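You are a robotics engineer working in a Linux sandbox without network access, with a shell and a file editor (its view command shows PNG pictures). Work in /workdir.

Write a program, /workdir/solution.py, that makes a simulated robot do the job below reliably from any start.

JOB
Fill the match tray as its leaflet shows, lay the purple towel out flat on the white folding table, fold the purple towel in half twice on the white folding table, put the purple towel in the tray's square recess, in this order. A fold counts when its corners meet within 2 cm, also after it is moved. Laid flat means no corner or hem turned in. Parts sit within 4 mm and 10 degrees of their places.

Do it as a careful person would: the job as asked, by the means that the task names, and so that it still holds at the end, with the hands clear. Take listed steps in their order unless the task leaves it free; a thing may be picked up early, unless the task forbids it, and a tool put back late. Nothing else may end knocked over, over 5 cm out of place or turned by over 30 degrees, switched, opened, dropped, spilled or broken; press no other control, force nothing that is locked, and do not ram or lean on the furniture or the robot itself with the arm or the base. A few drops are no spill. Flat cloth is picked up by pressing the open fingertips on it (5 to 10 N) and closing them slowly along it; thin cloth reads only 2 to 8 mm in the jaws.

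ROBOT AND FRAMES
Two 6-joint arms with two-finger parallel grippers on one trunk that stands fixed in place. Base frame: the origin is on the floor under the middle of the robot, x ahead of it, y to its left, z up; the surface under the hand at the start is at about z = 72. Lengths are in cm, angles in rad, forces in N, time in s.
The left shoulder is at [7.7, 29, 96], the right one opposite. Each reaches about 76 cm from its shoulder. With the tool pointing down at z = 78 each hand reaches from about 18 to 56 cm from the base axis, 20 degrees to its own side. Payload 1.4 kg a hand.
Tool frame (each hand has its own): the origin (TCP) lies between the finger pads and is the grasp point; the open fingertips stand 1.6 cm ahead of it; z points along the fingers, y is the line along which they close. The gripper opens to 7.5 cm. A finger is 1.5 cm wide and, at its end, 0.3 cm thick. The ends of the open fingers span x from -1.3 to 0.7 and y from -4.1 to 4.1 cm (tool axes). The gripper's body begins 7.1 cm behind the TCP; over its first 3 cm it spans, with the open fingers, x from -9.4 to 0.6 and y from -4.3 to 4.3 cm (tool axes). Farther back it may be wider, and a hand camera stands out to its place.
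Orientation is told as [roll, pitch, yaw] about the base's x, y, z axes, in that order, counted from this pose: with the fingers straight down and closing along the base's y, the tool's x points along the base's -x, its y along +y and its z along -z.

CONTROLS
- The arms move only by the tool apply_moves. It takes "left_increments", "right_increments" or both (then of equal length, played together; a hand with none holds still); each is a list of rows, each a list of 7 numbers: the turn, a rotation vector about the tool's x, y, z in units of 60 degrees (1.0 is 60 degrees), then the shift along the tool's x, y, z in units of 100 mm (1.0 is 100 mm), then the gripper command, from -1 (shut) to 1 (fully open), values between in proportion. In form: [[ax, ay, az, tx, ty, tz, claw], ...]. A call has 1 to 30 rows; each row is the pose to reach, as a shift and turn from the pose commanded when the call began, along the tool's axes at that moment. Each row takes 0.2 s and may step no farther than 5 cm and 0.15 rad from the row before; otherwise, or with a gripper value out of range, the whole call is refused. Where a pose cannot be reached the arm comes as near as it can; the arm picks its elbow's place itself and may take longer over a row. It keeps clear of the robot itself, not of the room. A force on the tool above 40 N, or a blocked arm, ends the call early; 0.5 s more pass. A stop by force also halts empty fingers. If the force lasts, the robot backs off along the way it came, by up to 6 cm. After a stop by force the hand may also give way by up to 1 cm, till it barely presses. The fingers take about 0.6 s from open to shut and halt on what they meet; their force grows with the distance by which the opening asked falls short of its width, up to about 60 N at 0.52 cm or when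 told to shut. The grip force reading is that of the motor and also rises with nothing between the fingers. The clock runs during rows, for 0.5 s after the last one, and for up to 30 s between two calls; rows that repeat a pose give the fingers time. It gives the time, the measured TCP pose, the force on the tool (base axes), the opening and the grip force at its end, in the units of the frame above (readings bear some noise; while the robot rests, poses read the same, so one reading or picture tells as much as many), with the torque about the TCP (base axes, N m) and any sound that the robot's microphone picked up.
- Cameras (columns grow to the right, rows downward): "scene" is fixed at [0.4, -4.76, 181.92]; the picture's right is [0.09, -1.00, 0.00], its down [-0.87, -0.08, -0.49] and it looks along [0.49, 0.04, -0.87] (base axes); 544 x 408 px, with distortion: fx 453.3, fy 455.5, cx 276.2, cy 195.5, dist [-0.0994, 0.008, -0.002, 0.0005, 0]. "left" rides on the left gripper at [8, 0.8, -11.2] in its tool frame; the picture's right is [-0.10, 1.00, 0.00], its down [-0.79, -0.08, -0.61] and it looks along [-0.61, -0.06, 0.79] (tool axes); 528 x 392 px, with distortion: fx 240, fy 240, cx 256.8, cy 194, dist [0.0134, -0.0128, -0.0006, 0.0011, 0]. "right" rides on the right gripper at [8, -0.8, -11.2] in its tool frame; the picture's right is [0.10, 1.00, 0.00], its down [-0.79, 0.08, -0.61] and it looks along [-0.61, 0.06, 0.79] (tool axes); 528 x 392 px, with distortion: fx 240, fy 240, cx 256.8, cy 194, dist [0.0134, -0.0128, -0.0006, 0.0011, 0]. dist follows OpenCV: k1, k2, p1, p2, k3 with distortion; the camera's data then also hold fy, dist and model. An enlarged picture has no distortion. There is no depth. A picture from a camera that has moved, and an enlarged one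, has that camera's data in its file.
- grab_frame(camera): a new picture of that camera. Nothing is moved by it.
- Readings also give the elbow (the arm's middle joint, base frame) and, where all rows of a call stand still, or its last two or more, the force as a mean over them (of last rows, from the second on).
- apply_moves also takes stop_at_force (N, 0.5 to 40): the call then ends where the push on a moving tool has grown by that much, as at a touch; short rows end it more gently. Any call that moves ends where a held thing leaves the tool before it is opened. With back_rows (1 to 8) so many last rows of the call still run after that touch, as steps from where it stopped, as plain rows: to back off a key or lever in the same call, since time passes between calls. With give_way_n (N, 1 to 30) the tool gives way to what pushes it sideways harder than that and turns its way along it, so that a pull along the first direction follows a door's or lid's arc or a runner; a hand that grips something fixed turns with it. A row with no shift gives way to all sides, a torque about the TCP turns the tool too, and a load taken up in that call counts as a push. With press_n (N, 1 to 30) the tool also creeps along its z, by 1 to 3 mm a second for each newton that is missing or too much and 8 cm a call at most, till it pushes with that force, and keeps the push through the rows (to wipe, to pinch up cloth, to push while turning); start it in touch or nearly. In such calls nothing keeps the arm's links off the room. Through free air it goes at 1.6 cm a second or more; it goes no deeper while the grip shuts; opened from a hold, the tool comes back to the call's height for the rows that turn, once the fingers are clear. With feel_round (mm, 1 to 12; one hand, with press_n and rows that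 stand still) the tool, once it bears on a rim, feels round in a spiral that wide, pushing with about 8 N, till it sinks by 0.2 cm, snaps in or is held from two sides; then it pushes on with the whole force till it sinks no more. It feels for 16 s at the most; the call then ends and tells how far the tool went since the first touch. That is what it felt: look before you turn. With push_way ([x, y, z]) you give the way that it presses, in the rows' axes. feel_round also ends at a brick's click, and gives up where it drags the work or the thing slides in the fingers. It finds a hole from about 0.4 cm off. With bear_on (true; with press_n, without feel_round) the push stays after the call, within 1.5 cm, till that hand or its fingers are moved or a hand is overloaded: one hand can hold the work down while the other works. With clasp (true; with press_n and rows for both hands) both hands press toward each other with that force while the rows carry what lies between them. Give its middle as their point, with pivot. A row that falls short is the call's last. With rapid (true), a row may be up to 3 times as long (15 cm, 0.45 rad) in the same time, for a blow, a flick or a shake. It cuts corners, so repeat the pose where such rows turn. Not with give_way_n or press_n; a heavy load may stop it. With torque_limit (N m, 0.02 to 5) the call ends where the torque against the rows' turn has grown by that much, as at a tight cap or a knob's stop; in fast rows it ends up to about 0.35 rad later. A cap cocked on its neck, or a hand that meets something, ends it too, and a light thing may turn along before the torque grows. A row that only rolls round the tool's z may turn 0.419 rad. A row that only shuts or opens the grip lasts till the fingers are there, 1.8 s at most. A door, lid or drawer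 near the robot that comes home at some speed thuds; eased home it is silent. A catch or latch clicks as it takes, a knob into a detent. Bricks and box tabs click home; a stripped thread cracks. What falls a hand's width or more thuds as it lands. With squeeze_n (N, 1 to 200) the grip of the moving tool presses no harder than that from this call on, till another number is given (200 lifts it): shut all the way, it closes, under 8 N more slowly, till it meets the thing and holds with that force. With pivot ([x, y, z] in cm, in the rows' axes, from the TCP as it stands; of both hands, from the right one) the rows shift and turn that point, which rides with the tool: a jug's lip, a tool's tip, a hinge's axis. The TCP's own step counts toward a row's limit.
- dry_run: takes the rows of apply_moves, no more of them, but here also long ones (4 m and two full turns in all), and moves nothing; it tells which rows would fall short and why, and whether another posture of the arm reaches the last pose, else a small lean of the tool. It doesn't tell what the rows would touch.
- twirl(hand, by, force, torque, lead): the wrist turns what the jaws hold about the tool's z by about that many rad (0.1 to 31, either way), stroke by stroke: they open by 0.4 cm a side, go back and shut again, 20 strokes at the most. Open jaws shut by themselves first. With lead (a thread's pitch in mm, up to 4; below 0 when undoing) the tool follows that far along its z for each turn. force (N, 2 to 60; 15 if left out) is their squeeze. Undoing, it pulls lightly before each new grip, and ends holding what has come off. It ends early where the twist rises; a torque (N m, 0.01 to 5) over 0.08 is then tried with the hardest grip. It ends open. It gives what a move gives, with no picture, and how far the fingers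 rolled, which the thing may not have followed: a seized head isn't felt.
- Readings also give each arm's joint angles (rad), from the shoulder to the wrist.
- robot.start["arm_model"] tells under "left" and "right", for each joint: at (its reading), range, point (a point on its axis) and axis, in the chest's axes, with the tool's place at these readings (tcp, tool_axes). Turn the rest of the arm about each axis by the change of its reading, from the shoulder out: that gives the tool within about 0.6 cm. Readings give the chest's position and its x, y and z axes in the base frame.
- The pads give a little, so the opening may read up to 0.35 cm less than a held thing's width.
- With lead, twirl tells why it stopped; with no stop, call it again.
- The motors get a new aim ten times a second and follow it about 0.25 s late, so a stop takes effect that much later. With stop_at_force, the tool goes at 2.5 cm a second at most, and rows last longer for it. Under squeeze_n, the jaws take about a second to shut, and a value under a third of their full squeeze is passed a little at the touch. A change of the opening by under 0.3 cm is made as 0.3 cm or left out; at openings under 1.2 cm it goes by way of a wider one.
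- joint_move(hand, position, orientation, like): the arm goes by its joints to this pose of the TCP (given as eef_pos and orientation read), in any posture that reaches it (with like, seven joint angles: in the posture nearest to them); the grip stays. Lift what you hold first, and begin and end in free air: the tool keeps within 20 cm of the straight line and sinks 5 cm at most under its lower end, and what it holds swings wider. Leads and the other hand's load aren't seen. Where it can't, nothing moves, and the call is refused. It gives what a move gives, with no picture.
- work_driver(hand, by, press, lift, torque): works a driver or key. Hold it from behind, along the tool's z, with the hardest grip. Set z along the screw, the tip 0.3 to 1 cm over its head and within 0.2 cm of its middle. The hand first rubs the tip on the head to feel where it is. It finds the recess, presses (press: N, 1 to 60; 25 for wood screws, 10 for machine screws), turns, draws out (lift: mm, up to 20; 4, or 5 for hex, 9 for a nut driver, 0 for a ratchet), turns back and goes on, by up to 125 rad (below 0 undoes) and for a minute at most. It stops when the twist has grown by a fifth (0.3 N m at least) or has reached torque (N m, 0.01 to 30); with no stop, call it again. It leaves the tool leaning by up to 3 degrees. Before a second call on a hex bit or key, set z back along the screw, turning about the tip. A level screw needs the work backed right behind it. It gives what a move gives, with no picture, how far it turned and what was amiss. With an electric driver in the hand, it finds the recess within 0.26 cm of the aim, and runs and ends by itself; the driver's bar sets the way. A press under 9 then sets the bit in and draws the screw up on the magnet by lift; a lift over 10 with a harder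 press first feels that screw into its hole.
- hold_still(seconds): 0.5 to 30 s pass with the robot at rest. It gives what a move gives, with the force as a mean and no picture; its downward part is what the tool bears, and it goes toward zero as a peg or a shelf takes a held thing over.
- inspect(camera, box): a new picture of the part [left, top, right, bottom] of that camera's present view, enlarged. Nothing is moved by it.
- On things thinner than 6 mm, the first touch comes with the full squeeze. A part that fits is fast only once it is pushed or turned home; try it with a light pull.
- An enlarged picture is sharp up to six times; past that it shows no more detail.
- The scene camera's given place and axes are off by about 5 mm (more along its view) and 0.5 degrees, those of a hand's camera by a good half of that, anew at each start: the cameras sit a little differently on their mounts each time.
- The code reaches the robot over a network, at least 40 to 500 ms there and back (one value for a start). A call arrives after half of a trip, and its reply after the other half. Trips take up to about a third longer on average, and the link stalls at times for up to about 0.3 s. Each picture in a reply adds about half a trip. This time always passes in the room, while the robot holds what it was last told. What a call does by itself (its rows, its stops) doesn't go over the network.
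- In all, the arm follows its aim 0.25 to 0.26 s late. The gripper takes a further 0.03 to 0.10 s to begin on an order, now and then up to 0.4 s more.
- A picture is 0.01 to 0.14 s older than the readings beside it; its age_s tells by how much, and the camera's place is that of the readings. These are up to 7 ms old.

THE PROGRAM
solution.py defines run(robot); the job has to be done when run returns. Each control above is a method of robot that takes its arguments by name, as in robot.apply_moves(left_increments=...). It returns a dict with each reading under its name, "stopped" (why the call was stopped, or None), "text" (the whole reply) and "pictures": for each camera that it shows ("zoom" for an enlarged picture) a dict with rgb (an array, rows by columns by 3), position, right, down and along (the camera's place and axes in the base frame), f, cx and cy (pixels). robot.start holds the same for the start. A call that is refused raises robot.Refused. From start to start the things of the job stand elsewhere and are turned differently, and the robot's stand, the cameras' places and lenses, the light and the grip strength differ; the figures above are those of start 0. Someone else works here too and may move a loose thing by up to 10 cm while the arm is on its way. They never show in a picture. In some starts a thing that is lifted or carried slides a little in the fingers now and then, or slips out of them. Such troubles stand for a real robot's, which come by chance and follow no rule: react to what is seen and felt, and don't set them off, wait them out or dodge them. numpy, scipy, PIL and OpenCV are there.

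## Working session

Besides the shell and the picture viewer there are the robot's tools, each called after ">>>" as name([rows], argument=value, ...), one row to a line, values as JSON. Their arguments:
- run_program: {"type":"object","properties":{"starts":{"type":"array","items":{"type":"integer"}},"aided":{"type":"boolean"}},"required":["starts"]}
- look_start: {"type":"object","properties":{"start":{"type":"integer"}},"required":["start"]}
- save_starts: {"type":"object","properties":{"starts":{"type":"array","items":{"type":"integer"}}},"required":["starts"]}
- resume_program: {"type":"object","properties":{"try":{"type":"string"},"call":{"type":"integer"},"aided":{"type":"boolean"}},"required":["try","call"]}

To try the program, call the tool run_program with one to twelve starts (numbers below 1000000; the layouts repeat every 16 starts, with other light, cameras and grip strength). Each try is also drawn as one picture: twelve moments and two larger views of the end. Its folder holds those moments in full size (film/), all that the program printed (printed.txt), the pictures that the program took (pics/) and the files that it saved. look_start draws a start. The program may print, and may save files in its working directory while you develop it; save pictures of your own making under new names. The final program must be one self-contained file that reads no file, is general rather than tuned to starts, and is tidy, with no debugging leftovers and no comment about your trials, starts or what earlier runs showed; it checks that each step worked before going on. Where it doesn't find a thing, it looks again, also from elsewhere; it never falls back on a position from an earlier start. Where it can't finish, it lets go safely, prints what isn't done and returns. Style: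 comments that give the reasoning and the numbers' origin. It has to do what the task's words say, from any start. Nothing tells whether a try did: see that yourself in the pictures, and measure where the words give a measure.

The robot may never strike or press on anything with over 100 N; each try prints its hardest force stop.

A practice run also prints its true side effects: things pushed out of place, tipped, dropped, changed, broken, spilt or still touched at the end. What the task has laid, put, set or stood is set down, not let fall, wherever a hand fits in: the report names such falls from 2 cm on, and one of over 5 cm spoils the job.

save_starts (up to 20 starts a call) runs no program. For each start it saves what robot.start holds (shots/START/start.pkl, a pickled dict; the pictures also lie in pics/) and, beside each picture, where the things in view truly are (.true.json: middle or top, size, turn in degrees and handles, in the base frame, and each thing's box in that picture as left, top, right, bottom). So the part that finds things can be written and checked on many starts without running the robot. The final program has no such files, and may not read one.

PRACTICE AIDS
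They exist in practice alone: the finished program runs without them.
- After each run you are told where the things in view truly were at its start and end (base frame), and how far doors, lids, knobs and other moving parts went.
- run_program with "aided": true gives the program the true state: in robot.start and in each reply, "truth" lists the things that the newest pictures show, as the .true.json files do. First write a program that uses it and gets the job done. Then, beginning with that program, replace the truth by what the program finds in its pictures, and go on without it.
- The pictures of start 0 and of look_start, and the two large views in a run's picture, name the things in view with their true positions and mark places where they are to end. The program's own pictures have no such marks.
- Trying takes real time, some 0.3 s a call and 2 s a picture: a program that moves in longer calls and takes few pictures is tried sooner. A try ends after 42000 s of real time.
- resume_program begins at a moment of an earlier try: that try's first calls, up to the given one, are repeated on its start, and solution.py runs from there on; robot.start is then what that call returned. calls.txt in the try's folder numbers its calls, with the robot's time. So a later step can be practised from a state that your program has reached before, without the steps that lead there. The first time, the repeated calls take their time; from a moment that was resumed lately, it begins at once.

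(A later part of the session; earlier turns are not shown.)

>>> run_program(starts=[176,177,179,180,181,183,185,187,188,189,190,191], aided=true)

```text
start 176: the program ran to its end; ended at 1221 s after 730 calls; force stops 0; side effects: none; picture: runs/047_start176/film.png
truly, at the start (base frame, cm): red match ball middle [26.0, -6.0, 75.8], turned -90.0 degrees; yellow match ball middle [34.0, -6.0, 75.8], turned -90.0 degrees; white match ball middle [45.7, -13.1, 75.1], turned 39.0 degrees; blue match chalk middle [39.4, 4.0, 73.3], turned 36.0 degrees; green match chalk middle [32.9, 8.9, 73.3], turned 24.0 degrees; sand shot timer middle [45.0, 11.8, 74.5], turned -7.0 degrees; capped tip pick middle [35.3, -14.7, 74.1], turned 19.0 degrees; round tip shaper middle [51.2, 8.2, 73.5], turned -161.0 degrees; purple towel middle [57.7, -1.8, 74.1], its own corners [[52.9, -2.4, 72.4], [56.5, -10.9, 72.5], [62.8, -9.4, 72.3], [62.6, 9.3, 72.8]], 36% lying open; white folding table top [54.0, 30.0, 72.0], turned -90.0 degrees; tray's square recess top [33.0, -29.9, 72.4], turned -90.0 degrees; wooden match tray middle [39.5, -29.9, 72.9], turned -90.0 degrees; black ball rest middle [34.0, -6.0, 72.6], turned -90.0 degrees; match tray leaflet middle [78.1, -19.8, 85.3], turned -91.0 degrees
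truly, at the end (base frame, cm): red match ball middle [46.3, -29.9, 75.9], turned 152.0 degrees; yellow match ball middle [46.3, -36.9, 75.9], turned 165.0 degrees; white match ball middle [46.3, -22.9, 75.9], turned 25.0 degrees; blue match chalk middle [53.2, -21.3, 73.7], turned 90.0 degrees; green match chalk middle [53.2, -25.9, 73.7], turned 90.0 degrees; sand shot timer middle [53.2, -30.2, 74.9], turned -96.0 degrees; capped tip pick middle [53.2, -34.1, 74.5], turned -71.0 degrees; round tip shaper middle [53.3, -38.2, 73.9], turned -148.0 degrees; purple towel middle [43.0, 15.7, 72.3], its own corners [[31.1, 2.3, 72.4], [56.8, 3.8, 72.5], [55.0, 28.7, 72.8], [29.3, 28.0, 72.4]], 100% lying open; white folding table top [54.0, 30.0, 72.0], turned -90.0 degrees; tray's square recess top [33.0, -29.9, 72.4], turned -90.0 degrees; match tray leaflet middle [78.1, -19.8, 85.3], turned -91.0 degrees; black ball rest middle [34.0, -6.0, 72.6], turned -90.0 degrees; wooden match tray middle [39.5, -29.9, 72.9], turned -90.0 degrees; green t-shirt middle [36.9, 62.0, 75.5], its own corners (two of the hem, then the upper outer ends) [[28.8, 62.5, 72.2], [36.4, 64.3, 72.1], [38.5, 52.2, 72.1], [30.8, 69.3, 72.3]], the middle of its top edge [46.1, 56.7, 72.2], 17% lying open
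After fold 1 the corners are expected to end 1.5 cm apart.
After fold 2 the corners are expected to end 1.7 cm apart.
The corners lie 2.5 cm apart in the recess.
After fold 1 the corners are expected to end 3.2 cm apart.
After fold 1 the corners are expected to end 2.1 cm apart.
After fold 1 the corners are expected to end 1.7 cm apart.
After fold 2 the corners are expected to end 2.2 cm apart.
After fold 1 the corners are expected to end 2.2 cm apart.
After fold 1 the corners are expected to end 1.5 cm apart.
After fold 2 the corners are expected to end 1.3 cm apart.
The corners lie 3.1 cm apart in the recess.
After fold 1 the corners are expected to end 3.5 cm apart.
error Capped()
maxH 36.63 max3 36.63

start 177: the program ran to its end; ended at 1238 s after 615 calls; force stops 0; side effects: none; picture: runs/047_start177/film.png
truly, at the start (base frame, cm): red match ball middle [29.0, -11.8, 75.8], turned -89.0 degrees; yellow match ball middle [37.0, -11.7, 75.8], turned -89.0 degrees; white match ball middle [42.1, 8.8, 75.1], turned -98.0 degrees; blue match chalk middle [28.1, 1.2, 73.3], turned -21.0 degrees; green match chalk middle [31.2, -20.7, 73.3], turned -73.0 degrees; sand shot timer middle [22.7, -18.2, 74.5], turned 144.0 degrees; capped tip pick middle [49.0, -20.1, 74.1], turned -7.0 degrees; round tip shaper middle [39.4, -1.2, 73.5], turned -28.0 degrees; purple towel middle [57.8, -1.1, 73.9], its own corners [[51.2, -2.5, 72.5], [53.2, -11.8, 72.3], [59.5, -9.4, 73.4], [64.9, 8.4, 72.6]], 35% lying open; white folding table top [54.0, 25.0, 72.0], turned -90.0 degrees; tray's square recess top [33.0, -34.9, 72.4], turned -90.0 degrees; black ball rest middle [37.0, -11.7, 72.6], turned -89.0 degrees; wooden match tray middle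 [39.5, -34.9, 72.9], turned -90.0 degrees
truly, at the end (base frame, cm): red match ball middle [46.3, -34.9, 75.9], turned 166.0 degrees; yellow match ball middle [46.3, -41.9, 75.9], turned -180.0 degrees; white match ball middle [46.3, -27.9, 75.9], turned -143.0 degrees; blue match chalk middle [53.2, -26.3, 73.7], turned -90.0 degrees; green match chalk middle [53.2, -30.9, 73.7], turned -90.0 degrees; sand shot timer middle [53.3, -35.2, 74.9], turned 9.0 degrees; capped tip pick middle [53.2, -38.9, 74.5], turned -98.0 degrees; round tip shaper middle [53.3, -43.3, 73.9], turned 4.0 degrees; purple towel middle [33.6, 9.6, 72.8], its own corners [[44.7, 9.2, 72.4], [28.0, -4.9, 72.4], [44.8, 12.4, 72.4], [26.7, 26.2, 72.3]], 49% lying open; white folding table top [54.0, 25.0, 72.0], turned -90.0 degrees; tray's square recess top [33.0, -34.9, 72.4], turned -90.0 degrees; green t-shirt middle [36.9, 57.0, 75.5], its own corners (two of the hem, then the upper outer ends) [[28.8, 57.5, 72.2], [36.4, 59.3, 72.1], [38.5, 47.2, 72.1], [30.8, 64.3, 72.3]], the middle of its top edge [46.1, 51.7, 72.2], 17% lying open; wooden match tray middle [39.5, -34.9, 72.9], turned -90.0 degrees
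After fold 1 the corners are expected to end 1.5 cm apart.
After fold 2 the corners are expected to end 2.1 cm apart.
Stopped, because dev cap. Not done: lay the towel flat, fold it in half, fold it in half again, put it in the recess.
maxH 31.13 max3 31.13

start 179: the program ran to its end; ended at 1200 s after 674 calls; force stops 0; side effects: none; picture: runs/047_start179/film.png
truly, at the start (base frame, cm): red match ball middle [21.0, 4.0, 75.8], turned -90.0 degrees; yellow match ball middle [29.0, 4.0, 75.8], turned -90.0 degrees; white match ball middle [26.0, 20.7, 75.1], turned 10.0 degrees; blue match chalk middle [17.5, -4.0, 73.3], turned -117.0 degrees; green match chalk middle [56.3, -2.7, 73.3], turned -47.0 degrees; sand shot timer middle [56.0, 22.7, 74.5], turned -58.0 degrees; capped tip pick middle [22.6, -2.6, 74.1], turned 118.0 degrees; round tip shaper middle [36.6, 11.9, 73.5], turned 70.0 degrees; purple towel middle [54.8, 10.0, 73.9], its own corners [[48.2, 9.1, 72.3], [53.5, 2.0, 72.4], [57.9, 1.8, 72.6], [60.2, 23.8, 72.8]], 39% lying open; white folding table top [49.0, 40.0, 72.0], turned -90.0 degrees; tray's square recess top [28.0, -19.9, 72.4], turned -90.0 degrees; wooden match tray middle [34.5, -19.9, 72.9], turned -90.0 degrees; black ball rest middle [29.0, 4.0, 72.6], turned -90.0 degrees; match tray leaflet middle [74.0, -10.8, 85.3], turned -92.0 degrees
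truly, at the end (base frame, cm): red match ball middle [41.3, -19.9, 75.9], turned -15.0 degrees; yellow match ball middle [41.3, -26.9, 75.9], turned -151.0 degrees; white match ball middle [41.3, -12.9, 75.9], turned -34.0 degrees; blue match chalk middle [48.4, -11.5, 73.7], turned 0.0 degrees; green match chalk middle [48.2, -15.7, 73.7], turned 0.0 degrees; sand shot timer middle [48.2, -20.1, 74.9], turned 32.0 degrees; capped tip pick middle [48.3, -24.1, 74.5], turned -33.0 degrees; round tip shaper middle [48.2, -28.1, 73.9], turned -51.0 degrees; purple towel middle [36.3, 23.6, 73.1], its own corners [[51.9, 23.2, 73.7], [31.5, 37.6, 74.1], [29.5, 13.8, 74.7], [29.0, 14.5, 73.3]], 57% lying open; white folding table top [49.0, 40.0, 72.0], turned -90.0 degrees; tray's square recess top [28.0, -19.9, 72.4], turned -90.0 degrees; green t-shirt middle [31.9, 72.0, 75.5], its own corners (two of the hem, then the upper outer ends) [[23.8, 72.5, 72.2], [31.4, 74.3, 72.1], [33.5, 62.2, 72.1], [25.8, 79.3, 72.3]], the middle of its top edge [41.1, 66.7, 72.2], 17% lying open
After fold 1 the corners are expected to end 1.8 cm apart.
After fold 2 the corners are expected to end 2.3 cm apart.
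After fold 1 the corners are expected to end 2.1 cm apart.
After fold 1 the corners are expected to end 2.3 cm apart.
After fold 1 the corners are expected to end 1.7 cm apart.
After fold 2 the corners are expected to end 1.4 cm apart.
After fold 2 the corners are expected to end 1.4 cm apart.
The corners lie 2.2 cm apart in the recess.
After fold 1 the corners are expected to end 2.3 cm apart.
Stopped, because dev cap. Not done: lay the towel flat, fold it in half, fold it in half again, put it in the recess.
maxH 24.97 max3 24.97

start 180: the program ran to its end; ended at 619 s after 367 calls; force stops 0; side effects: none; picture: runs/047_start180/film.png
truly, at the start (base frame, cm): red match ball middle [26.0, -6.0, 75.8], turned -90.0 degrees; yellow match ball middle [34.0, -6.0, 75.8], turned -90.0 degrees; white match ball middle [44.7, -11.8, 75.1], turned -9.0 degrees; blue match chalk middle [25.7, 9.4, 73.3], turned -170.0 degrees; green match chalk middle [26.9, 4.0, 73.3], turned 47.0 degrees; sand shot timer middle [36.0, 4.0, 74.5], turned 8.0 degrees; capped tip pick middle [25.6, -13.5, 74.1], turned -20.0 degrees; round tip shaper middle [34.4, -12.9, 73.5], turned -36.0 degrees; purple towel middle [58.7, -4.6, 73.8], its own corners [[51.8, -5.5, 72.4], [57.3, -12.7, 72.4], [62.6, -12.3, 72.3], [63.9, 9.1, 72.7]], 41% lying open; white folding table top [54.0, 30.0, 72.0], turned -90.0 degrees; tray's square recess top [33.0, -29.9, 72.4], turned -90.0 degrees; black ball rest middle [34.0, -6.0, 72.6], turned -90.0 degrees; wooden match tray middle [39.5, -29.9, 72.9], turned -90.0 degrees
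truly, at the end (base frame, cm): red match ball middle [46.3, -29.9, 75.9], turned -150.0 degrees; yellow match ball middle [46.3, -36.9, 75.9], turned 165.0 degrees; white match ball middle [46.3, -22.9, 75.9], turned -23.0 degrees; blue match chalk middle [53.2, -21.3, 73.7], turned 90.0 degrees; green match chalk middle [53.2, -25.9, 73.7], turned 90.0 degrees; sand shot timer middle [53.4, -30.1, 74.9], turned -81.0 degrees; capped tip pick middle [53.2, -34.1, 74.5], turned -155.0 degrees; round tip shaper middle [53.2, -38.3, 73.9], turned -140.0 degrees; purple towel middle [32.2, -29.4, 73.7], its own corners [[26.0, -24.6, 74.4], [25.8, -23.2, 73.7], [25.8, -23.4, 73.1], [25.4, -24.6, 72.7]], 26% lying open; white folding table top [54.0, 30.0, 72.0], turned -90.0 degrees; tray's square recess top [33.0, -29.9, 72.4], turned -90.0 degrees; green t-shirt middle [36.9, 62.0, 75.5], its own corners (two of the hem, then the upper outer ends) [[28.8, 62.5, 72.2], [36.4, 64.3, 72.1], [38.5, 52.2, 72.1], [30.8, 69.3, 72.3]], the middle of its top edge [46.1, 56.7, 72.2], 17% lying open; wooden match tray middle [39.5, -29.9, 72.9], turned -90.0 degrees
After fold 1 the corners are expected to end 1.6 cm apart.
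After fold 2 the corners are expected to end 1.5 cm apart.
The corners lie 1.5 cm apart in the recess.
The job is done.
maxH 1.46 max3 1.80

start 181: the program ran to its end; ended at 676 s after 377 calls; force stops 0; side effects: none; picture: runs/047_start181/film.png
truly, at the start (base frame, cm): red match ball middle [21.0, -11.0, 75.8], turned -90.0 degrees; yellow match ball middle [28.7, -18.0, 75.1], turned 3.0 degrees; white match ball middle [43.7, -10.0, 75.1], turned -14.0 degrees; blue match chalk middle [18.2, 7.3, 73.3], turned -127.0 degrees; green match chalk middle [24.4, -0.5, 73.3], turned 61.0 degrees; sand shot timer middle [35.4, -17.7, 74.5], turned -98.0 degrees; capped tip pick middle [30.8, 1.4, 74.1], turned 61.0 degrees; round tip shaper middle [42.4, -18.8, 73.5], turned -80.0 degrees; purple towel middle [53.7, -7.1, 73.9], its own corners [[48.2, -7.6, 72.4], [53.3, -16.6, 72.5], [58.4, -14.7, 72.3], [57.6, 4.3, 72.8]], 36% lying open; white folding table top [49.0, 25.0, 72.0], turned -90.0 degrees; tray's square recess top [28.0, -34.9, 72.4], turned -90.0 degrees; black ball rest middle [29.0, -11.0, 72.6], turned -90.0 degrees; wooden match tray middle [34.5, -34.9, 72.9], turned -90.0 degrees; match tray leaflet middle [73.8, -26.5, 85.3], turned -91.0 degrees
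truly, at the end (base frame, cm): red match ball middle [41.3, -34.9, 75.9], turned -179.0 degrees; yellow match ball middle [41.3, -41.9, 75.9], turned -101.0 degrees; white match ball middle [41.3, -27.9, 75.9], turned -48.0 degrees; blue match chalk middle [48.2, -26.4, 73.7], turned -90.0 degrees; green match chalk middle [48.3, -30.9, 73.7], turned -91.0 degrees; sand shot timer middle [48.2, -35.2, 74.9], turned -174.0 degrees; capped tip pick middle [48.3, -39.1, 74.5], turned -45.0 degrees; round tip shaper middle [48.2, -43.2, 73.9], turned -155.0 degrees; purple towel middle [28.8, -34.1, 73.7], its own corners [[22.1, -30.2, 74.9], [21.6, -28.8, 73.7], [21.6, -28.7, 73.2], [22.0, -29.5, 72.7]], 26% lying open; white folding table top [49.0, 25.0, 72.0], turned -90.0 degrees; tray's square recess top [28.0, -34.9, 72.4], turned -90.0 degrees; green t-shirt middle [31.9, 57.0, 75.5], its own corners (two of the hem, then the upper outer ends) [[23.8, 57.5, 72.2], [31.4, 59.3, 72.1], [33.5, 47.2, 72.1], [25.8, 64.3, 72.3]], the middle of its top edge [41.1, 51.7, 72.2], 17% lying open; wooden match tray middle [34.5, -34.9, 72.9], turned -90.0 degrees; folded green t-shirt middle [32.3, 86.5, 75.1], turned -89.0 degrees; folded green t-shirt middle [33.2, 85.8, 73.0], turned -91.0 degrees
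After fold 1 the corners are expected to end 1.6 cm apart.
After fold 2 the corners are expected to end 1.6 cm apart.
The corners lie 1.6 cm apart in the recess.
The job is done.
maxH 1.58 max3 2.32

start 183: the program ran to its end; ended at 1155 s after 627 calls; force stops 0; side effects: none; picture: runs/047_start183/film.png
truly, at the start (base frame, cm): red match ball middle [19.5, -10.2, 75.8], turned -101.0 degrees; yellow match ball middle [27.3, -11.8, 75.8], turned -101.0 degrees; white match ball middle [19.6, 4.1, 75.1], turned 173.0 degrees; blue match chalk middle [41.7, 7.5, 73.3], turned -148.0 degrees; green match chalk middle [33.3, 8.0, 73.3], turned -46.0 degrees; sand shot timer middle [34.0, -0.4, 74.5], turned -110.0 degrees; capped tip pick middle [32.7, -19.8, 74.1], turned -4.0 degrees; round tip shaper middle [43.6, -13.3, 73.5], turned 27.0 degrees; purple towel middle [54.4, -3.6, 73.7], its own corners [[48.4, -4.5, 72.3], [53.3, -12.3, 72.4], [59.7, -11.2, 72.4], [58.3, 10.3, 72.8]], 43% lying open; white folding table top [49.0, 25.0, 72.0], turned -90.0 degrees; tray's square recess top [28.0, -34.9, 72.4], turned -90.0 degrees; black ball rest middle [27.3, -11.8, 72.6], turned -101.0 degrees; wooden match tray middle [34.5, -34.9, 72.9], turned -90.0 degrees; match tray leaflet middle [75.0, -20.9, 85.3], turned -89.0 degrees
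truly, at the end (base frame, cm): red match ball middle [41.3, -34.9, 75.9], turned -144.0 degrees; yellow match ball middle [41.3, -41.9, 75.9], turned 139.0 degrees; white match ball middle [41.3, -27.9, 75.9], turned 173.0 degrees; blue match chalk middle [48.2, -26.3, 73.7], turned -90.0 degrees; green match chalk middle [48.2, -30.9, 73.7], turned 180.0 degrees; sand shot timer middle [48.2, -35.0, 74.9], turned 160.0 degrees; capped tip pick middle [48.2, -39.1, 74.5], turned -79.0 degrees; round tip shaper middle [48.2, -43.2, 73.9], turned -64.0 degrees; purple towel middle [28.6, -34.4, 73.7], its own corners [[21.5, -29.0, 73.2], [21.5, -29.9, 72.7], [22.2, -29.9, 74.8], [21.7, -28.5, 73.8]], 26% lying open; white folding table top [49.0, 25.0, 72.0], turned -90.0 degrees; tray's square recess top [28.0, -34.9, 72.4], turned -90.0 degrees; green t-shirt middle [31.9, 57.0, 75.5], its own corners (two of the hem, then the upper outer ends) [[23.8, 57.5, 72.2], [31.4, 59.3, 72.1], [33.5, 47.2, 72.1], [25.8, 64.3, 72.3]], the middle of its top edge [41.1, 51.7, 72.2], 17% lying open; wooden match tray middle [34.5, -34.9, 72.9], turned -90.0 degrees; folded green t-shirt middle [32.3, 86.5, 75.1], turned -89.0 degrees; folded green t-shirt middle [33.2, 85.8, 73.0], turned -91.0 degrees
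After fold 1 the corners are expected to end 1.3 cm apart.
After fold 2 the corners are expected to end 2.1 cm apart.
After fold 1 the corners are expected to end 1.9 cm apart.
After fold 2 the corners are expected to end 1.8 cm apart.
The corners lie 2.4 cm apart in the recess.
After fold 1 the corners are expected to end 3.6 cm apart.
After fold 1 the corners are expected to end 2.0 cm apart.
After fold 1 the corners are expected to end 1.7 cm apart.
After fold 2 the corners are expected to end 1.7 cm apart.
The corners lie 1.5 cm apart in the recess.
The job is done.
maxH 1.49 max3 2.21

start 185: the program ran to its end; ended at 934 s after 476 calls; force stops 1, the hardest at 40 N; side effects: none; picture: runs/047_start185/film.png
truly, at the start (base frame, cm): red match ball middle [24.0, -3.4, 75.8], turned -90.0 degrees; yellow match ball middle [32.0, -3.4, 75.8], turned -90.0 degrees; white match ball middle [40.0, -3.3, 75.8], turned -90.0 degrees; blue match chalk middle [26.5, -10.1, 73.3], turned -87.0 degrees; green match chalk middle [36.9, -14.8, 73.3], turned 81.0 degrees; sand shot timer middle [49.4, 9.6, 74.5], turned 91.0 degrees; capped tip pick middle [33.2, 3.6, 74.1], turned -157.0 degrees; round tip shaper middle [59.8, -11.4, 73.5], turned -91.0 degrees; purple towel middle [57.7, -1.8, 74.1], its own corners [[52.9, -2.4, 72.4], [56.5, -10.9, 72.5], [62.8, -9.4, 72.3], [62.6, 9.3, 72.8]], 36% lying open; white folding table top [54.0, 30.0, 72.0], turned -90.0 degrees; tray's square recess top [33.0, -29.9, 72.4], turned -90.0 degrees; black ball rest middle [32.0, -3.4, 72.6], turned -90.0 degrees; wooden match tray middle [39.5, -29.9, 72.9], turned -90.0 degrees
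truly, at the end (base frame, cm): red match ball middle [46.3, -29.9, 75.9], turned 120.0 degrees; yellow match ball middle [46.3, -36.9, 75.9], turned 165.0 degrees; white match ball middle [46.3, -22.9, 75.9], turned -120.0 degrees; blue match chalk middle [53.2, -21.3, 73.7], turned -180.0 degrees; green match chalk middle [53.2, -25.9, 73.7], turned -180.0 degrees; sand shot timer middle [53.3, -30.1, 74.9], turned 2.0 degrees; capped tip pick middle [53.3, -34.0, 74.5], turned -113.0 degrees; round tip shaper middle [53.2, -38.3, 73.9], turned -29.0 degrees; purple towel middle [31.8, -28.1, 73.7], its own corners [[26.1, -22.3, 72.8], [26.3, -22.3, 74.8], [26.5, -20.9, 74.0], [26.6, -21.1, 73.4]], 26% lying open; white folding table top [54.0, 30.0, 72.0], turned -90.0 degrees; tray's square recess top [33.0, -29.9, 72.4], turned -90.0 degrees; green t-shirt middle [36.9, 62.0, 75.5], its own corners (two of the hem, then the upper outer ends) [[28.8, 62.5, 72.2], [36.4, 64.3, 72.1], [38.5, 52.2, 72.1], [30.8, 69.3, 72.3]], the middle of its top edge [46.1, 56.7, 72.2], 17% lying open; wooden match tray middle [39.5, -29.9, 72.9], turned -90.0 degrees
After fold 1 the corners are expected to end 1.6 cm apart.
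After fold 2 the corners are expected to end 1.4 cm apart.
After fold 2 the corners are expected to end 1.7 cm apart.
The corners lie 1.9 cm apart in the recess.
The job is done.
maxH 1.46 max3 2.01

start 187: the program ran to its end; ended at 1293 s after 637 calls; force stops 0; side effects: none; picture: runs/047_start187/film.png
truly, at the start (base frame, cm): red match ball middle [20.1, 3.1, 75.8], turned -91.0 degrees; yellow match ball middle [28.1, 3.0, 75.8], turned -91.0 degrees; white match ball middle [36.1, 2.8, 75.8], turned -91.0 degrees; blue match chalk middle [41.7, 13.4, 73.3], turned -37.0 degrees; green match chalk middle [21.9, -3.7, 73.3], turned -94.0 degrees; sand shot timer middle [31.4, -3.3, 74.5], turned -92.0 degrees; capped tip pick middle [50.8, -6.1, 74.1], turned -13.0 degrees; round tip shaper middle [43.6, 0.2, 73.5], turned -72.0 degrees; purple towel middle [54.0, 11.7, 73.9], its own corners [[48.3, 11.2, 72.4], [53.5, 3.4, 72.4], [59.7, 4.6, 72.3], [58.1, 24.6, 72.8]], 41% lying open; white folding table top [49.0, 40.0, 72.0], turned -90.0 degrees; tray's square recess top [28.0, -19.9, 72.4], turned -90.0 degrees; black ball rest middle [28.1, 3.0, 72.6], turned -91.0 degrees; wooden match tray middle [34.5, -19.9, 72.9], turned -90.0 degrees; match tray leaflet middle [74.9, -7.4, 85.3], turned -92.0 degrees
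truly, at the end (base frame, cm): red match ball middle [41.4, -19.9, 75.9], turned -61.0 degrees; yellow match ball middle [41.3, -26.9, 75.9], turned -153.0 degrees; white match ball middle [41.4, -12.9, 75.9], turned -76.0 degrees; blue match chalk middle [48.4, -11.5, 73.7], turned -2.0 degrees; green match chalk middle [48.4, -15.8, 73.7], turned -1.0 degrees; sand shot timer middle [48.2, -20.1, 74.9], turned 165.0 degrees; capped tip pick middle [48.4, -24.1, 74.5], turned 44.0 degrees; round tip shaper middle [48.4, -28.2, 73.9], turned -160.0 degrees; purple towel middle [41.4, 14.9, 72.4], its own corners [[55.0, 26.6, 73.0], [29.4, 28.6, 72.3], [27.9, 3.3, 73.6], [53.3, 0.9, 72.3]], 100% lying open; white folding table top [49.0, 40.0, 72.0], turned -90.0 degrees; tray's square recess top [28.1, -19.9, 72.4], turned -90.0 degrees; green t-shirt middle [31.9, 72.0, 75.5], its own corners (two of the hem, then the upper outer ends) [[23.8, 72.5, 72.2], [31.4, 74.3, 72.1], [33.5, 62.2, 72.1], [25.8, 79.3, 72.3]], the middle of its top edge [41.1, 66.7, 72.2], 17% lying open
After fold 1 the corners are expected to end 1.8 cm apart.
After fold 2 the corners are expected to end 1.9 cm apart.
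The corners lie 2.1 cm apart in the recess.
After fold 1 the corners are expected to end 3.0 cm apart.
Stopped, because dev cap. Not done: fold it in half, fold it in half again, put it in the recess.
maxH 36.59 max3 36.59

start 188: the program ran to its end; ended at 770 s after 447 calls; force stops 0; side effects: none; picture: runs/047_start188/film.png
truly, at the start (base frame, cm): red match ball middle [19.7, -15.6, 75.8], turned -89.0 degrees; yellow match ball middle [36.2, -4.8, 75.1], turned -25.0 degrees; white match ball middle [44.0, -18.5, 75.1], turned -142.0 degrees; blue match chalk middle [45.8, -25.3, 73.3], turned 113.0 degrees; green match chalk middle [26.3, -23.4, 73.3], turned -165.0 degrees; sand shot timer middle [31.3, -22.9, 74.5], turned 16.0 degrees; capped tip pick middle [24.4, 0.0, 74.1], turned -43.0 degrees; round tip shaper middle [54.4, -26.1, 73.5], turned -79.0 degrees; purple towel middle [53.2, -11.8, 74.0], its own corners [[47.9, -12.4, 72.4], [52.5, -21.3, 72.5], [57.7, -19.5, 72.3], [57.6, -0.7, 72.8]], 36% lying open; white folding table top [49.0, 20.0, 72.0], turned -90.0 degrees; tray's square recess top [28.0, -39.9, 72.4], turned -90.0 degrees; black ball rest middle [27.7, -15.5, 72.6], turned -89.0 degrees; wooden match tray middle [34.5, -39.9, 72.9], turned -90.0 degrees
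truly, at the end (base frame, cm): red match ball middle [41.3, -39.9, 75.9], turned -172.0 degrees; yellow match ball middle [41.3, -46.9, 75.9], turned -131.0 degrees; white match ball middle [41.3, -32.9, 75.9], turned -158.0 degrees; blue match chalk middle [48.3, -31.3, 73.7], turned 89.0 degrees; green match chalk middle [48.3, -35.9, 73.7], turned 180.0 degrees; sand shot timer middle [48.2, -40.2, 74.9], turned -44.0 degrees; capped tip pick middle [48.2, -44.0, 74.5], turned -178.0 degrees; round tip shaper middle [48.2, -48.3, 73.9], turned -156.0 degrees; purple towel middle [27.1, -38.7, 73.7], its own corners [[20.3, -34.0, 74.7], [20.5, -32.8, 73.6], [21.0, -32.6, 73.2], [20.4, -33.2, 72.7]], 26% lying open; white folding table top [49.0, 20.0, 72.0], turned -90.0 degrees; tray's square recess top [28.0, -39.9, 72.4], turned -90.0 degrees; green t-shirt middle [31.9, 52.0, 75.5], its own corners (two of the hem, then the upper outer ends) [[23.8, 52.5, 72.2], [31.4, 54.3, 72.1], [33.5, 42.2, 72.1], [25.8, 59.3, 72.3]], the middle of its top edge [41.1, 46.7, 72.2], 17% lying open; wooden match tray middle [34.5, -39.9, 72.9], turned -90.0 degrees; folded green t-shirt middle [32.3, 81.5, 75.1], turned -89.0 degrees; folded green t-shirt middle [33.2, 80.8, 73.0], turned -91.0 degrees
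After fold 1 the corners are expected to end 1.6 cm apart.
After fold 2 the corners are expected to end 1.6 cm apart.
The corners lie 1.8 cm apart in the recess.
The job is done.
maxH 1.57 max3 2.17

start 189: the program ran to its end; ended at 1143 s after 695 calls; force stops 0; side effects: none; picture: runs/047_start189/film.png
truly, at the start (base frame, cm): red match ball middle [35.2, 13.6, 75.1], turned 89.0 degrees; yellow match ball middle [34.0, -6.0, 75.8], turned -90.0 degrees; white match ball middle [42.0, -6.0, 75.8], turned -90.0 degrees; blue match chalk middle [24.1, -16.3, 73.3], turned -98.0 degrees; green match chalk middle [28.8, -14.9, 73.3], turned -20.0 degrees; sand shot timer middle [47.2, 2.6, 74.5], turned -118.0 degrees; capped tip pick middle [37.6, -14.4, 74.1], turned -85.0 degrees; round tip shaper middle [49.8, -9.6, 73.5], turned -164.0 degrees; purple towel middle [58.6, -3.7, 74.0], its own corners [[52.6, -4.9, 72.4], [57.6, -12.9, 72.3], [60.5, -12.0, 72.7], [64.7, 9.1, 72.5]], 39% lying open; white folding table top [54.0, 30.0, 72.0], turned -90.0 degrees; tray's square recess top [33.0, -29.9, 72.4], turned -90.0 degrees; black ball rest middle [34.0, -6.0, 72.6], turned -90.0 degrees; wooden match tray middle [39.5, -29.9, 72.9], turned -90.0 degrees
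truly, at the end (base frame, cm): red match ball middle [46.3, -29.9, 75.9], turned -25.0 degrees; yellow match ball middle [46.3, -36.9, 75.9], turned 165.0 degrees; white match ball middle [46.3, -22.9, 75.9], turned -104.0 degrees; blue match chalk middle [53.3, -21.4, 73.7], turned -180.0 degrees; green match chalk middle [53.2, -25.9, 73.7], turned 0.0 degrees; sand shot timer middle [53.3, -30.2, 74.9], turned 135.0 degrees; capped tip pick middle [53.3, -34.0, 74.5], turned 169.0 degrees; round tip shaper middle [53.3, -38.3, 73.9], turned -103.0 degrees; purple towel middle [32.2, -28.9, 73.7], its own corners [[26.4, -22.8, 73.1], [25.2, -24.0, 72.7], [25.4, -24.1, 74.5], [25.5, -22.9, 73.7]], 26% lying open; white folding table top [54.0, 30.0, 72.0], turned -90.0 degrees; tray's square recess top [33.0, -29.9, 72.4], turned -90.0 degrees; green t-shirt middle [36.9, 62.0, 75.5], its own corners (two of the hem, then the upper outer ends) [[28.8, 62.5, 72.2], [36.4, 64.3, 72.1], [38.5, 52.2, 72.1], [30.8, 69.3, 72.3]], the middle of its top edge [46.1, 56.7, 72.2], 17% lying open; wooden match tray middle [39.5, -29.9, 72.9], turned -90.0 degrees
After fold 1 the corners are expected to end 1.8 cm apart.
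After fold 2 the corners are expected to end 2.1 cm apart.
After fold 1 the corners are expected to end 2.1 cm apart.
After fold 1 the corners are expected to end 1.8 cm apart.
After fold 2 the corners are expected to end 1.8 cm apart.
The corners lie 2.1 cm apart in the recess.
After fold 1 the corners are expected to end 2.1 cm apart.
After fold 1 the corners are expected to end 2.6 cm apart.
After fold 1 the corners are expected to end 1.8 cm apart.
After fold 2 the corners are expected to end 2.1 cm apart.
After fold 1 the corners are expected to end 1.8 cm apart.
After fold 2 the corners are expected to end 1.7 cm apart.
The corners lie 1.9 cm apart in the recess.
The job is done.
maxH 1.70 max3 2.16

start 190: the program ran to its end; ended at 1082 s after 589 calls; force stops 1, the hardest at 40 N; side effects: none; picture: runs/047_start190/film.png
truly, at the start (base frame, cm): red match ball middle [25.8, -6.2, 75.8], turned -91.0 degrees; yellow match ball middle [31.8, 10.3, 75.1], turned 172.0 degrees; white match ball middle [41.8, -6.6, 75.8], turned -91.0 degrees; blue match chalk middle [36.6, 1.8, 73.3], turned 53.0 degrees; green match chalk middle [28.7, -13.5, 73.3], turned -35.0 degrees; sand shot timer middle [51.8, -15.1, 74.5], turned 147.0 degrees; capped tip pick middle [41.8, 6.4, 74.1], turned -138.0 degrees; round tip shaper middle [22.9, -15.4, 73.5], turned -80.0 degrees; purple towel middle [59.9, -3.4, 73.9], its own corners [[53.7, -4.0, 72.3], [58.5, -11.6, 72.3], [62.0, -11.4, 72.9], [65.7, 10.0, 72.8]], 39% lying open; white folding table top [54.0, 30.0, 72.0], turned -90.0 degrees; tray's square recess top [33.0, -29.9, 72.4], turned -90.0 degrees; black ball rest middle [33.8, -6.4, 72.6], turned -91.0 degrees; wooden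 match tray middle [39.5, -29.9, 72.9], turned -90.0 degrees
truly, at the end (base frame, cm): red match ball middle [46.3, -29.9, 75.9], turned 148.0 degrees; yellow match ball middle [46.3, -36.9, 75.9], turned 49.0 degrees; white match ball middle [46.3, -22.9, 75.9], turned -106.0 degrees; blue match chalk middle [53.2, -21.4, 73.7], turned 0.0 degrees; green match chalk middle [53.2, -25.9, 73.7], turned 0.0 degrees; sand shot timer middle [53.3, -30.1, 74.9], turned 179.0 degrees; capped tip pick middle [53.2, -34.1, 74.5], turned 116.0 degrees; round tip shaper middle [53.2, -38.2, 73.9], turned 115.0 degrees; purple towel middle [32.1, -28.9, 73.7], its own corners [[25.7, -24.4, 74.6], [25.7, -22.6, 73.7], [25.3, -23.0, 73.2], [25.6, -24.0, 72.7]], 27% lying open; white folding table top [54.0, 30.0, 72.0], turned -90.0 degrees; tray's square recess top [33.0, -29.9, 72.4], turned -90.0 degrees; green t-shirt middle [36.9, 62.0, 75.5], its own corners (two of the hem, then the upper outer ends) [[28.8, 62.5, 72.2], [36.4, 64.3, 72.1], [38.5, 52.2, 72.1], [30.8, 69.3, 72.3]], the middle of its top edge [46.1, 56.7, 72.2], 17% lying open; wooden match tray middle [39.5, -29.9, 72.9], turned -90.0 degrees
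After fold 1 the corners are expected to end 1.8 cm apart.
After fold 2 the corners are expected to end 1.8 cm apart.
After fold 2 the corners are expected to end 2.2 cm apart.
After fold 1 the corners are expected to end 2.0 cm apart.
After fold 1 the corners are expected to end 1.6 cm apart.
After fold 2 the corners are expected to end 1.7 cm apart.
The corners lie 1.8 cm apart in the recess.
The job is done.
maxH 1.80 max3 2.02

start 191: the program ran to its end; ended at 884 s after 492 calls; force stops 0; side effects: none; picture: runs/047_start191/film.png
truly, at the start (base frame, cm): red match ball middle [28.2, -12.6, 75.8], turned -92.0 degrees; yellow match ball middle [36.1, -12.9, 75.8], turned -92.0 degrees; white match ball middle [44.1, -13.1, 75.8], turned -92.0 degrees; blue match chalk middle [35.9, -20.1, 73.3], turned 113.0 degrees; green match chalk middle [51.2, 3.0, 73.3], turned -68.0 degrees; sand shot timer middle [59.7, -17.0, 74.5], turned -166.0 degrees; capped tip pick middle [38.8, 10.9, 74.1], turned 68.0 degrees; round tip shaper middle [37.3, -1.6, 73.5], turned -13.0 degrees; purple towel middle [57.7, -6.8, 74.1], its own corners [[52.9, -7.4, 72.4], [56.5, -15.9, 72.5], [62.8, -14.4, 72.3], [62.6, 4.3, 72.8]], 36% lying open; white folding table top [54.0, 25.0, 72.0], turned -90.0 degrees; tray's square recess top [33.0, -34.9, 72.4], turned -90.0 degrees; black ball rest middle [36.1, -12.9, 72.6], turned -92.0 degrees; wooden match tray middle [39.5, -34.9, 72.9], turned -90.0 degrees
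truly, at the end (base frame, cm): red match ball middle [46.3, -34.9, 75.9], turned 163.0 degrees; yellow match ball middle [46.3, -41.9, 75.9], turned 178.0 degrees; white match ball middle [46.3, -27.9, 75.9], turned -122.0 degrees; blue match chalk middle [53.2, -26.3, 73.7], turned 90.0 degrees; green match chalk middle [53.2, -30.7, 73.7], turned 0.0 degrees; sand shot timer middle [53.2, -35.2, 74.9], turned 134.0 degrees; capped tip pick middle [53.3, -38.9, 74.5], turned -49.0 degrees; round tip shaper middle [53.3, -43.2, 73.9], turned -178.0 degrees; purple towel middle [32.7, -33.7, 73.7], its own corners [[26.2, -28.9, 74.7], [26.3, -27.3, 73.7], [26.6, -27.3, 73.2], [26.1, -28.5, 72.7]], 27% lying open; white folding table top [54.0, 25.0, 72.0], turned -90.0 degrees; tray's square recess top [33.0, -34.9, 72.4], turned -90.0 degrees; green t-shirt middle [36.9, 57.0, 75.5], its own corners (two of the hem, then the upper outer ends) [[28.8, 57.5, 72.2], [36.4, 59.3, 72.1], [38.5, 47.2, 72.1], [30.8, 64.3, 72.3]], the middle of its top edge [46.1, 51.7, 72.2], 17% lying open; wooden match tray middle [39.5, -34.9, 72.9], turned -90.0 degrees
After fold 1 the corners are expected to end 2.0 cm apart.
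After fold 1 the corners are expected to end 1.5 cm apart.
After fold 2 the corners are expected to end 2.0 cm apart.
After fold 1 the corners are expected to end 1.8 cm apart.
After fold 2 the corners are expected to end 1.5 cm apart.
The corners lie 1.6 cm apart in the recess.
The job is done.
maxH 1.65 max3 2.23
```

```bash
cd /workdir && cat tmp/sm.py && python3 tmp/sm.py 47 2>&1 | cut -c1-420
```

```text
import re,glob,sys
for d in sorted(glob.glob('/workdir/runs/%03d_start*'%int(sys.argv[1]))):
    if len(sys.argv)>2 and d.split('start')[1] not in sys.argv[2:]: continue
    out=[]
    for line in open(d+'/dev.txt'):
        t=re.match(r'\[\s*(\d+)\.\d+\s+\d+ p(\d+)\] +(\w+) (.*)',line)
        if not t: continue
        T,n,k,rest=t.groups()
        if k=='find_site': out.append('site@%s'%T)
        elif k=='spread': out.append('s' if 'RAISED' not in rest else 's!')
        elif k=='fold': out.append('F(p%s)'%n if 'True' in rest else 'F!' if 'RAISED' in rest else 'F-')
        elif k=='corner_spread':
            a=rest.split();out.append('[%s:%s/%s]'%(a[0],a[1][:4],a[3][:4]))
        elif k=='scoop': out.append('scoop'+('!' if 'RAISED' in rest else ''))
        elif k=='stowed': out.append('STOWED '+rest[:5]+'@'+T)
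        elif k in('STOPPED','stand_up'): out.append('<%s %s>'%(k,rest[:60]))
    print(d.split('start')[1],' '.join(out))
176 site@351 s s s F(p86) [2:0.88/1.0] [2:1.14/1.04] F(p95) [4:1.00/1.5] scoop [4:2.45/2.40] [2:1.43/1.31] [2:1.90/1.88] F(p125) [2:1.24/1.14] [2:1.92/1.83] F(p141) [2:0.98/0.85] [2:1.13/1.20] F(p150) [4:1.26/1.25] [2:1.05/0.98] [2:0.62/0.53] F(p171) [2:0.66/0.60] [2:1.24/1.13] F(p180) [4:1.16/1.16] scoop [4:3.06/2.77] [2:1.81/1.71] [2:None/2.33] [2:2.43/2.33] F!
177 site@404 s s F(p77) [2:0.68/0.44] [2:1.08/1.02] F(p86) [4:1.57/1.58] s! s site@842 s! s! s s s
179 site@383 s F(p74) [2:1.69/1.67] [2:0.38/0.76] F(p84) [4:1.96/1.77] [2:1.36/1.39] [2:0.35/0.5] F(p107) [2:1.78/1.60] [2:1.36/1.3] F(p124) [2:0.10/0.44] [2:1.83/1.78] F(p134) [4:1.25/1.3] scoop! [4:1.25/1.3] scoop [4:2.23/2.23] [2:0.10/0.28] [2:0.64/0.60] s s
180 site@296 s s s F(p80) [2:0.74/0.64] [2:1.46/1.41] F(p89) [4:1.32/1.25] scoop [4:1.51/1.45]
181 site@343 s s s F(p80) [2:0.12/0.60] [2:0.78/0.5] F(p89) [4:1.39/1.3] scoop [4:1.58/1.58]
183 site@323 s! s s s F(p85) [2:0.07/0.3] [2:1.16/1.00] F(p94) [4:1.59/1.51] [2:0.11/0.3] [2:0.72/0.58] F(p108) [4:1.26/1.43] scoop [4:2.35/2.06] [2:1.41/1.33] [2:2.38/2.34] F(p140) [2:1.22/1.26] [2:1.79/1.78] F(p156) [2:0.01/0.60] [2:1.79/1.78] F(p165) [4:1.56/1.52] scoop [4:1.52/1.48]
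185 site@375 s s s s site@678 s F(p97) [2:0.04/0.58] [2:0.88/0.80] F(p106) [4:1.01/1.20] <STOPPED stopped in row 8 (right hand): the force on the tool passed > scoop! [4:1.27/1.41] scoop [4:1.54/1.45]
187 <stand_up {'name': 'sand shot timer', 'centre': [28.2, 13.9, 73.2], 's> <stand_up {'name': 'sand shot timer', 'centre': [37.9, 20.4, 74.5], 's> site@783 s s s s F(p124) [2:0.04/0.14] [2:0.42/0.56] F(p133) [4:1.64/1.43] scoop [4:2.14/1.99] [2:2.02/1.97] [2:1.41/1.36]
188 site@279 s s s s site@567 s F(p95) [2:0.56/0.5] [2:0.82/0.70] F(p104) [4:1.14/1.2] scoop [4:1.82/1.56]
189 site@299 s s s F(p77) [2:0.22/0.22] [2:0.52/0.70] F(p86) [4:1.56/1.48] [2:0.32/0.31] [2:0.27/0.4] F(p107) [2:0.94/0.86] [2:1.87/1.86] F(p116) [4:0.99/1.0] scoop [4:1.85/1.97] [2:0.93/0.94] [2:0.12/0.22] F(p146) [2:1.85/1.88] [2:1.55/1.45] F- s F(p167) [2:1.40/1.30] [2:1.20/1.20] F(p176) [4:1.38/1.48] [2:1.35/1.21] [2:0.90/0.72] F(p190) [4:0.93/1.34] scoop [4:1.21/1.69]
190 site@380 s s! s! s F- site@639 s F! F! F(p110) [2:1.06/1.07] [2:1.35/1.43] F(p119) [4:1.44/1.43] <STOPPED stopped in row 9 (right hand): the force on the tool passed > scoop! [4:1.73/1.76] [2:1.29/1.34] [2:1.42/1.30] <STOPPED stopped in row 16 (left hand): the arm was blocked; the comm> F(p145) [2:0.08/0.5] [2:0.98/0.80] F(p154) [4:1.40/1.4] scoop [4:1.83/1.8]
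191 site@322 s s s F(p81) [2:0.1/0.31] [2:0.67/0.56] F(p97) [2:0.78/0.70] [2:0.95/0.78] F(p106) [4:1.37/1.30] [2:0.86/0.64] [2:0.78/0.67] F(p120) [4:1.01/1.20] scoop [4:1.57/1.64]
```

```bash
cd /workdir; for d in runs/047_start*; do echo $d $(grep -m1 find_site $d/dev.txt | cut -c1-20) $(grep -c "] see folds" $d/dev.txt) rounds $(tail -n 1 $d/dev.txt | cut -c1-20) $(stat -c %y $d/dev.txt | cut -c12-19) $(stat -c %y $d/film.png | cut -c12-19) $(stat -c %y $d/v/000.pkl | cut -c12-19); done
```

```text
runs/047_start176 [ 351.6 1486 p63] fi 18 rounds [1220.8 6507 p208] F 13:14:58 00:00:00 11:26:33
runs/047_start177 [ 404.3 1684 p60] fi 12 rounds [1237.0 6497 p140] F 13:14:49 00:00:00 11:26:34
runs/047_start179 [ 383.4 1493 p59] fi 14 rounds [1200.2 6074 p176] F 13:09:01 00:00:00 11:27:49
runs/047_start180 [ 296.6 1249 p55] fi 6 rounds [ 618.5 3327 p103] F 12:21:56 00:00:00 11:26:32
runs/047_start181 [ 343.5 1364 p57] fi 6 rounds [ 675.6 3354 p103] F 12:23:39 00:00:00 11:27:47
runs/047_start183 [ 323.8 1294 p58] fi 15 rounds [1155.0 5892 p179] F 13:04:43 00:00:00 11:26:33
runs/047_start185 [ 375.4 1525 p59] fi 9 rounds [ 933.4 4665 p125] F 12:45:24 00:00:00 11:27:41
runs/047_start187 [ 783.4 3084 p94] fi 8 rounds [1292.6 5882 p156] F 13:05:43 00:00:00 11:27:44
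runs/047_start188 [ 279.7 1097 p54] fi 8 rounds [ 769.9 3731 p118] F 12:29:54 00:00:00 11:27:45
runs/047_start189 [ 299.0 1225 p56] fi 19 rounds [1142.5 6410 p204] F 13:13:20 00:00:00 11:26:32
runs/047_start190 [ 380.6 1523 p62] fi 15 rounds [1081.6 4946 p168] F 12:48:56 00:00:00 11:26:32
runs/047_start191 [ 322.6 1278 p58] fi 10 rounds [ 883.6 4185 p134] F 12:37:33 00:00:00 11:27:49
```

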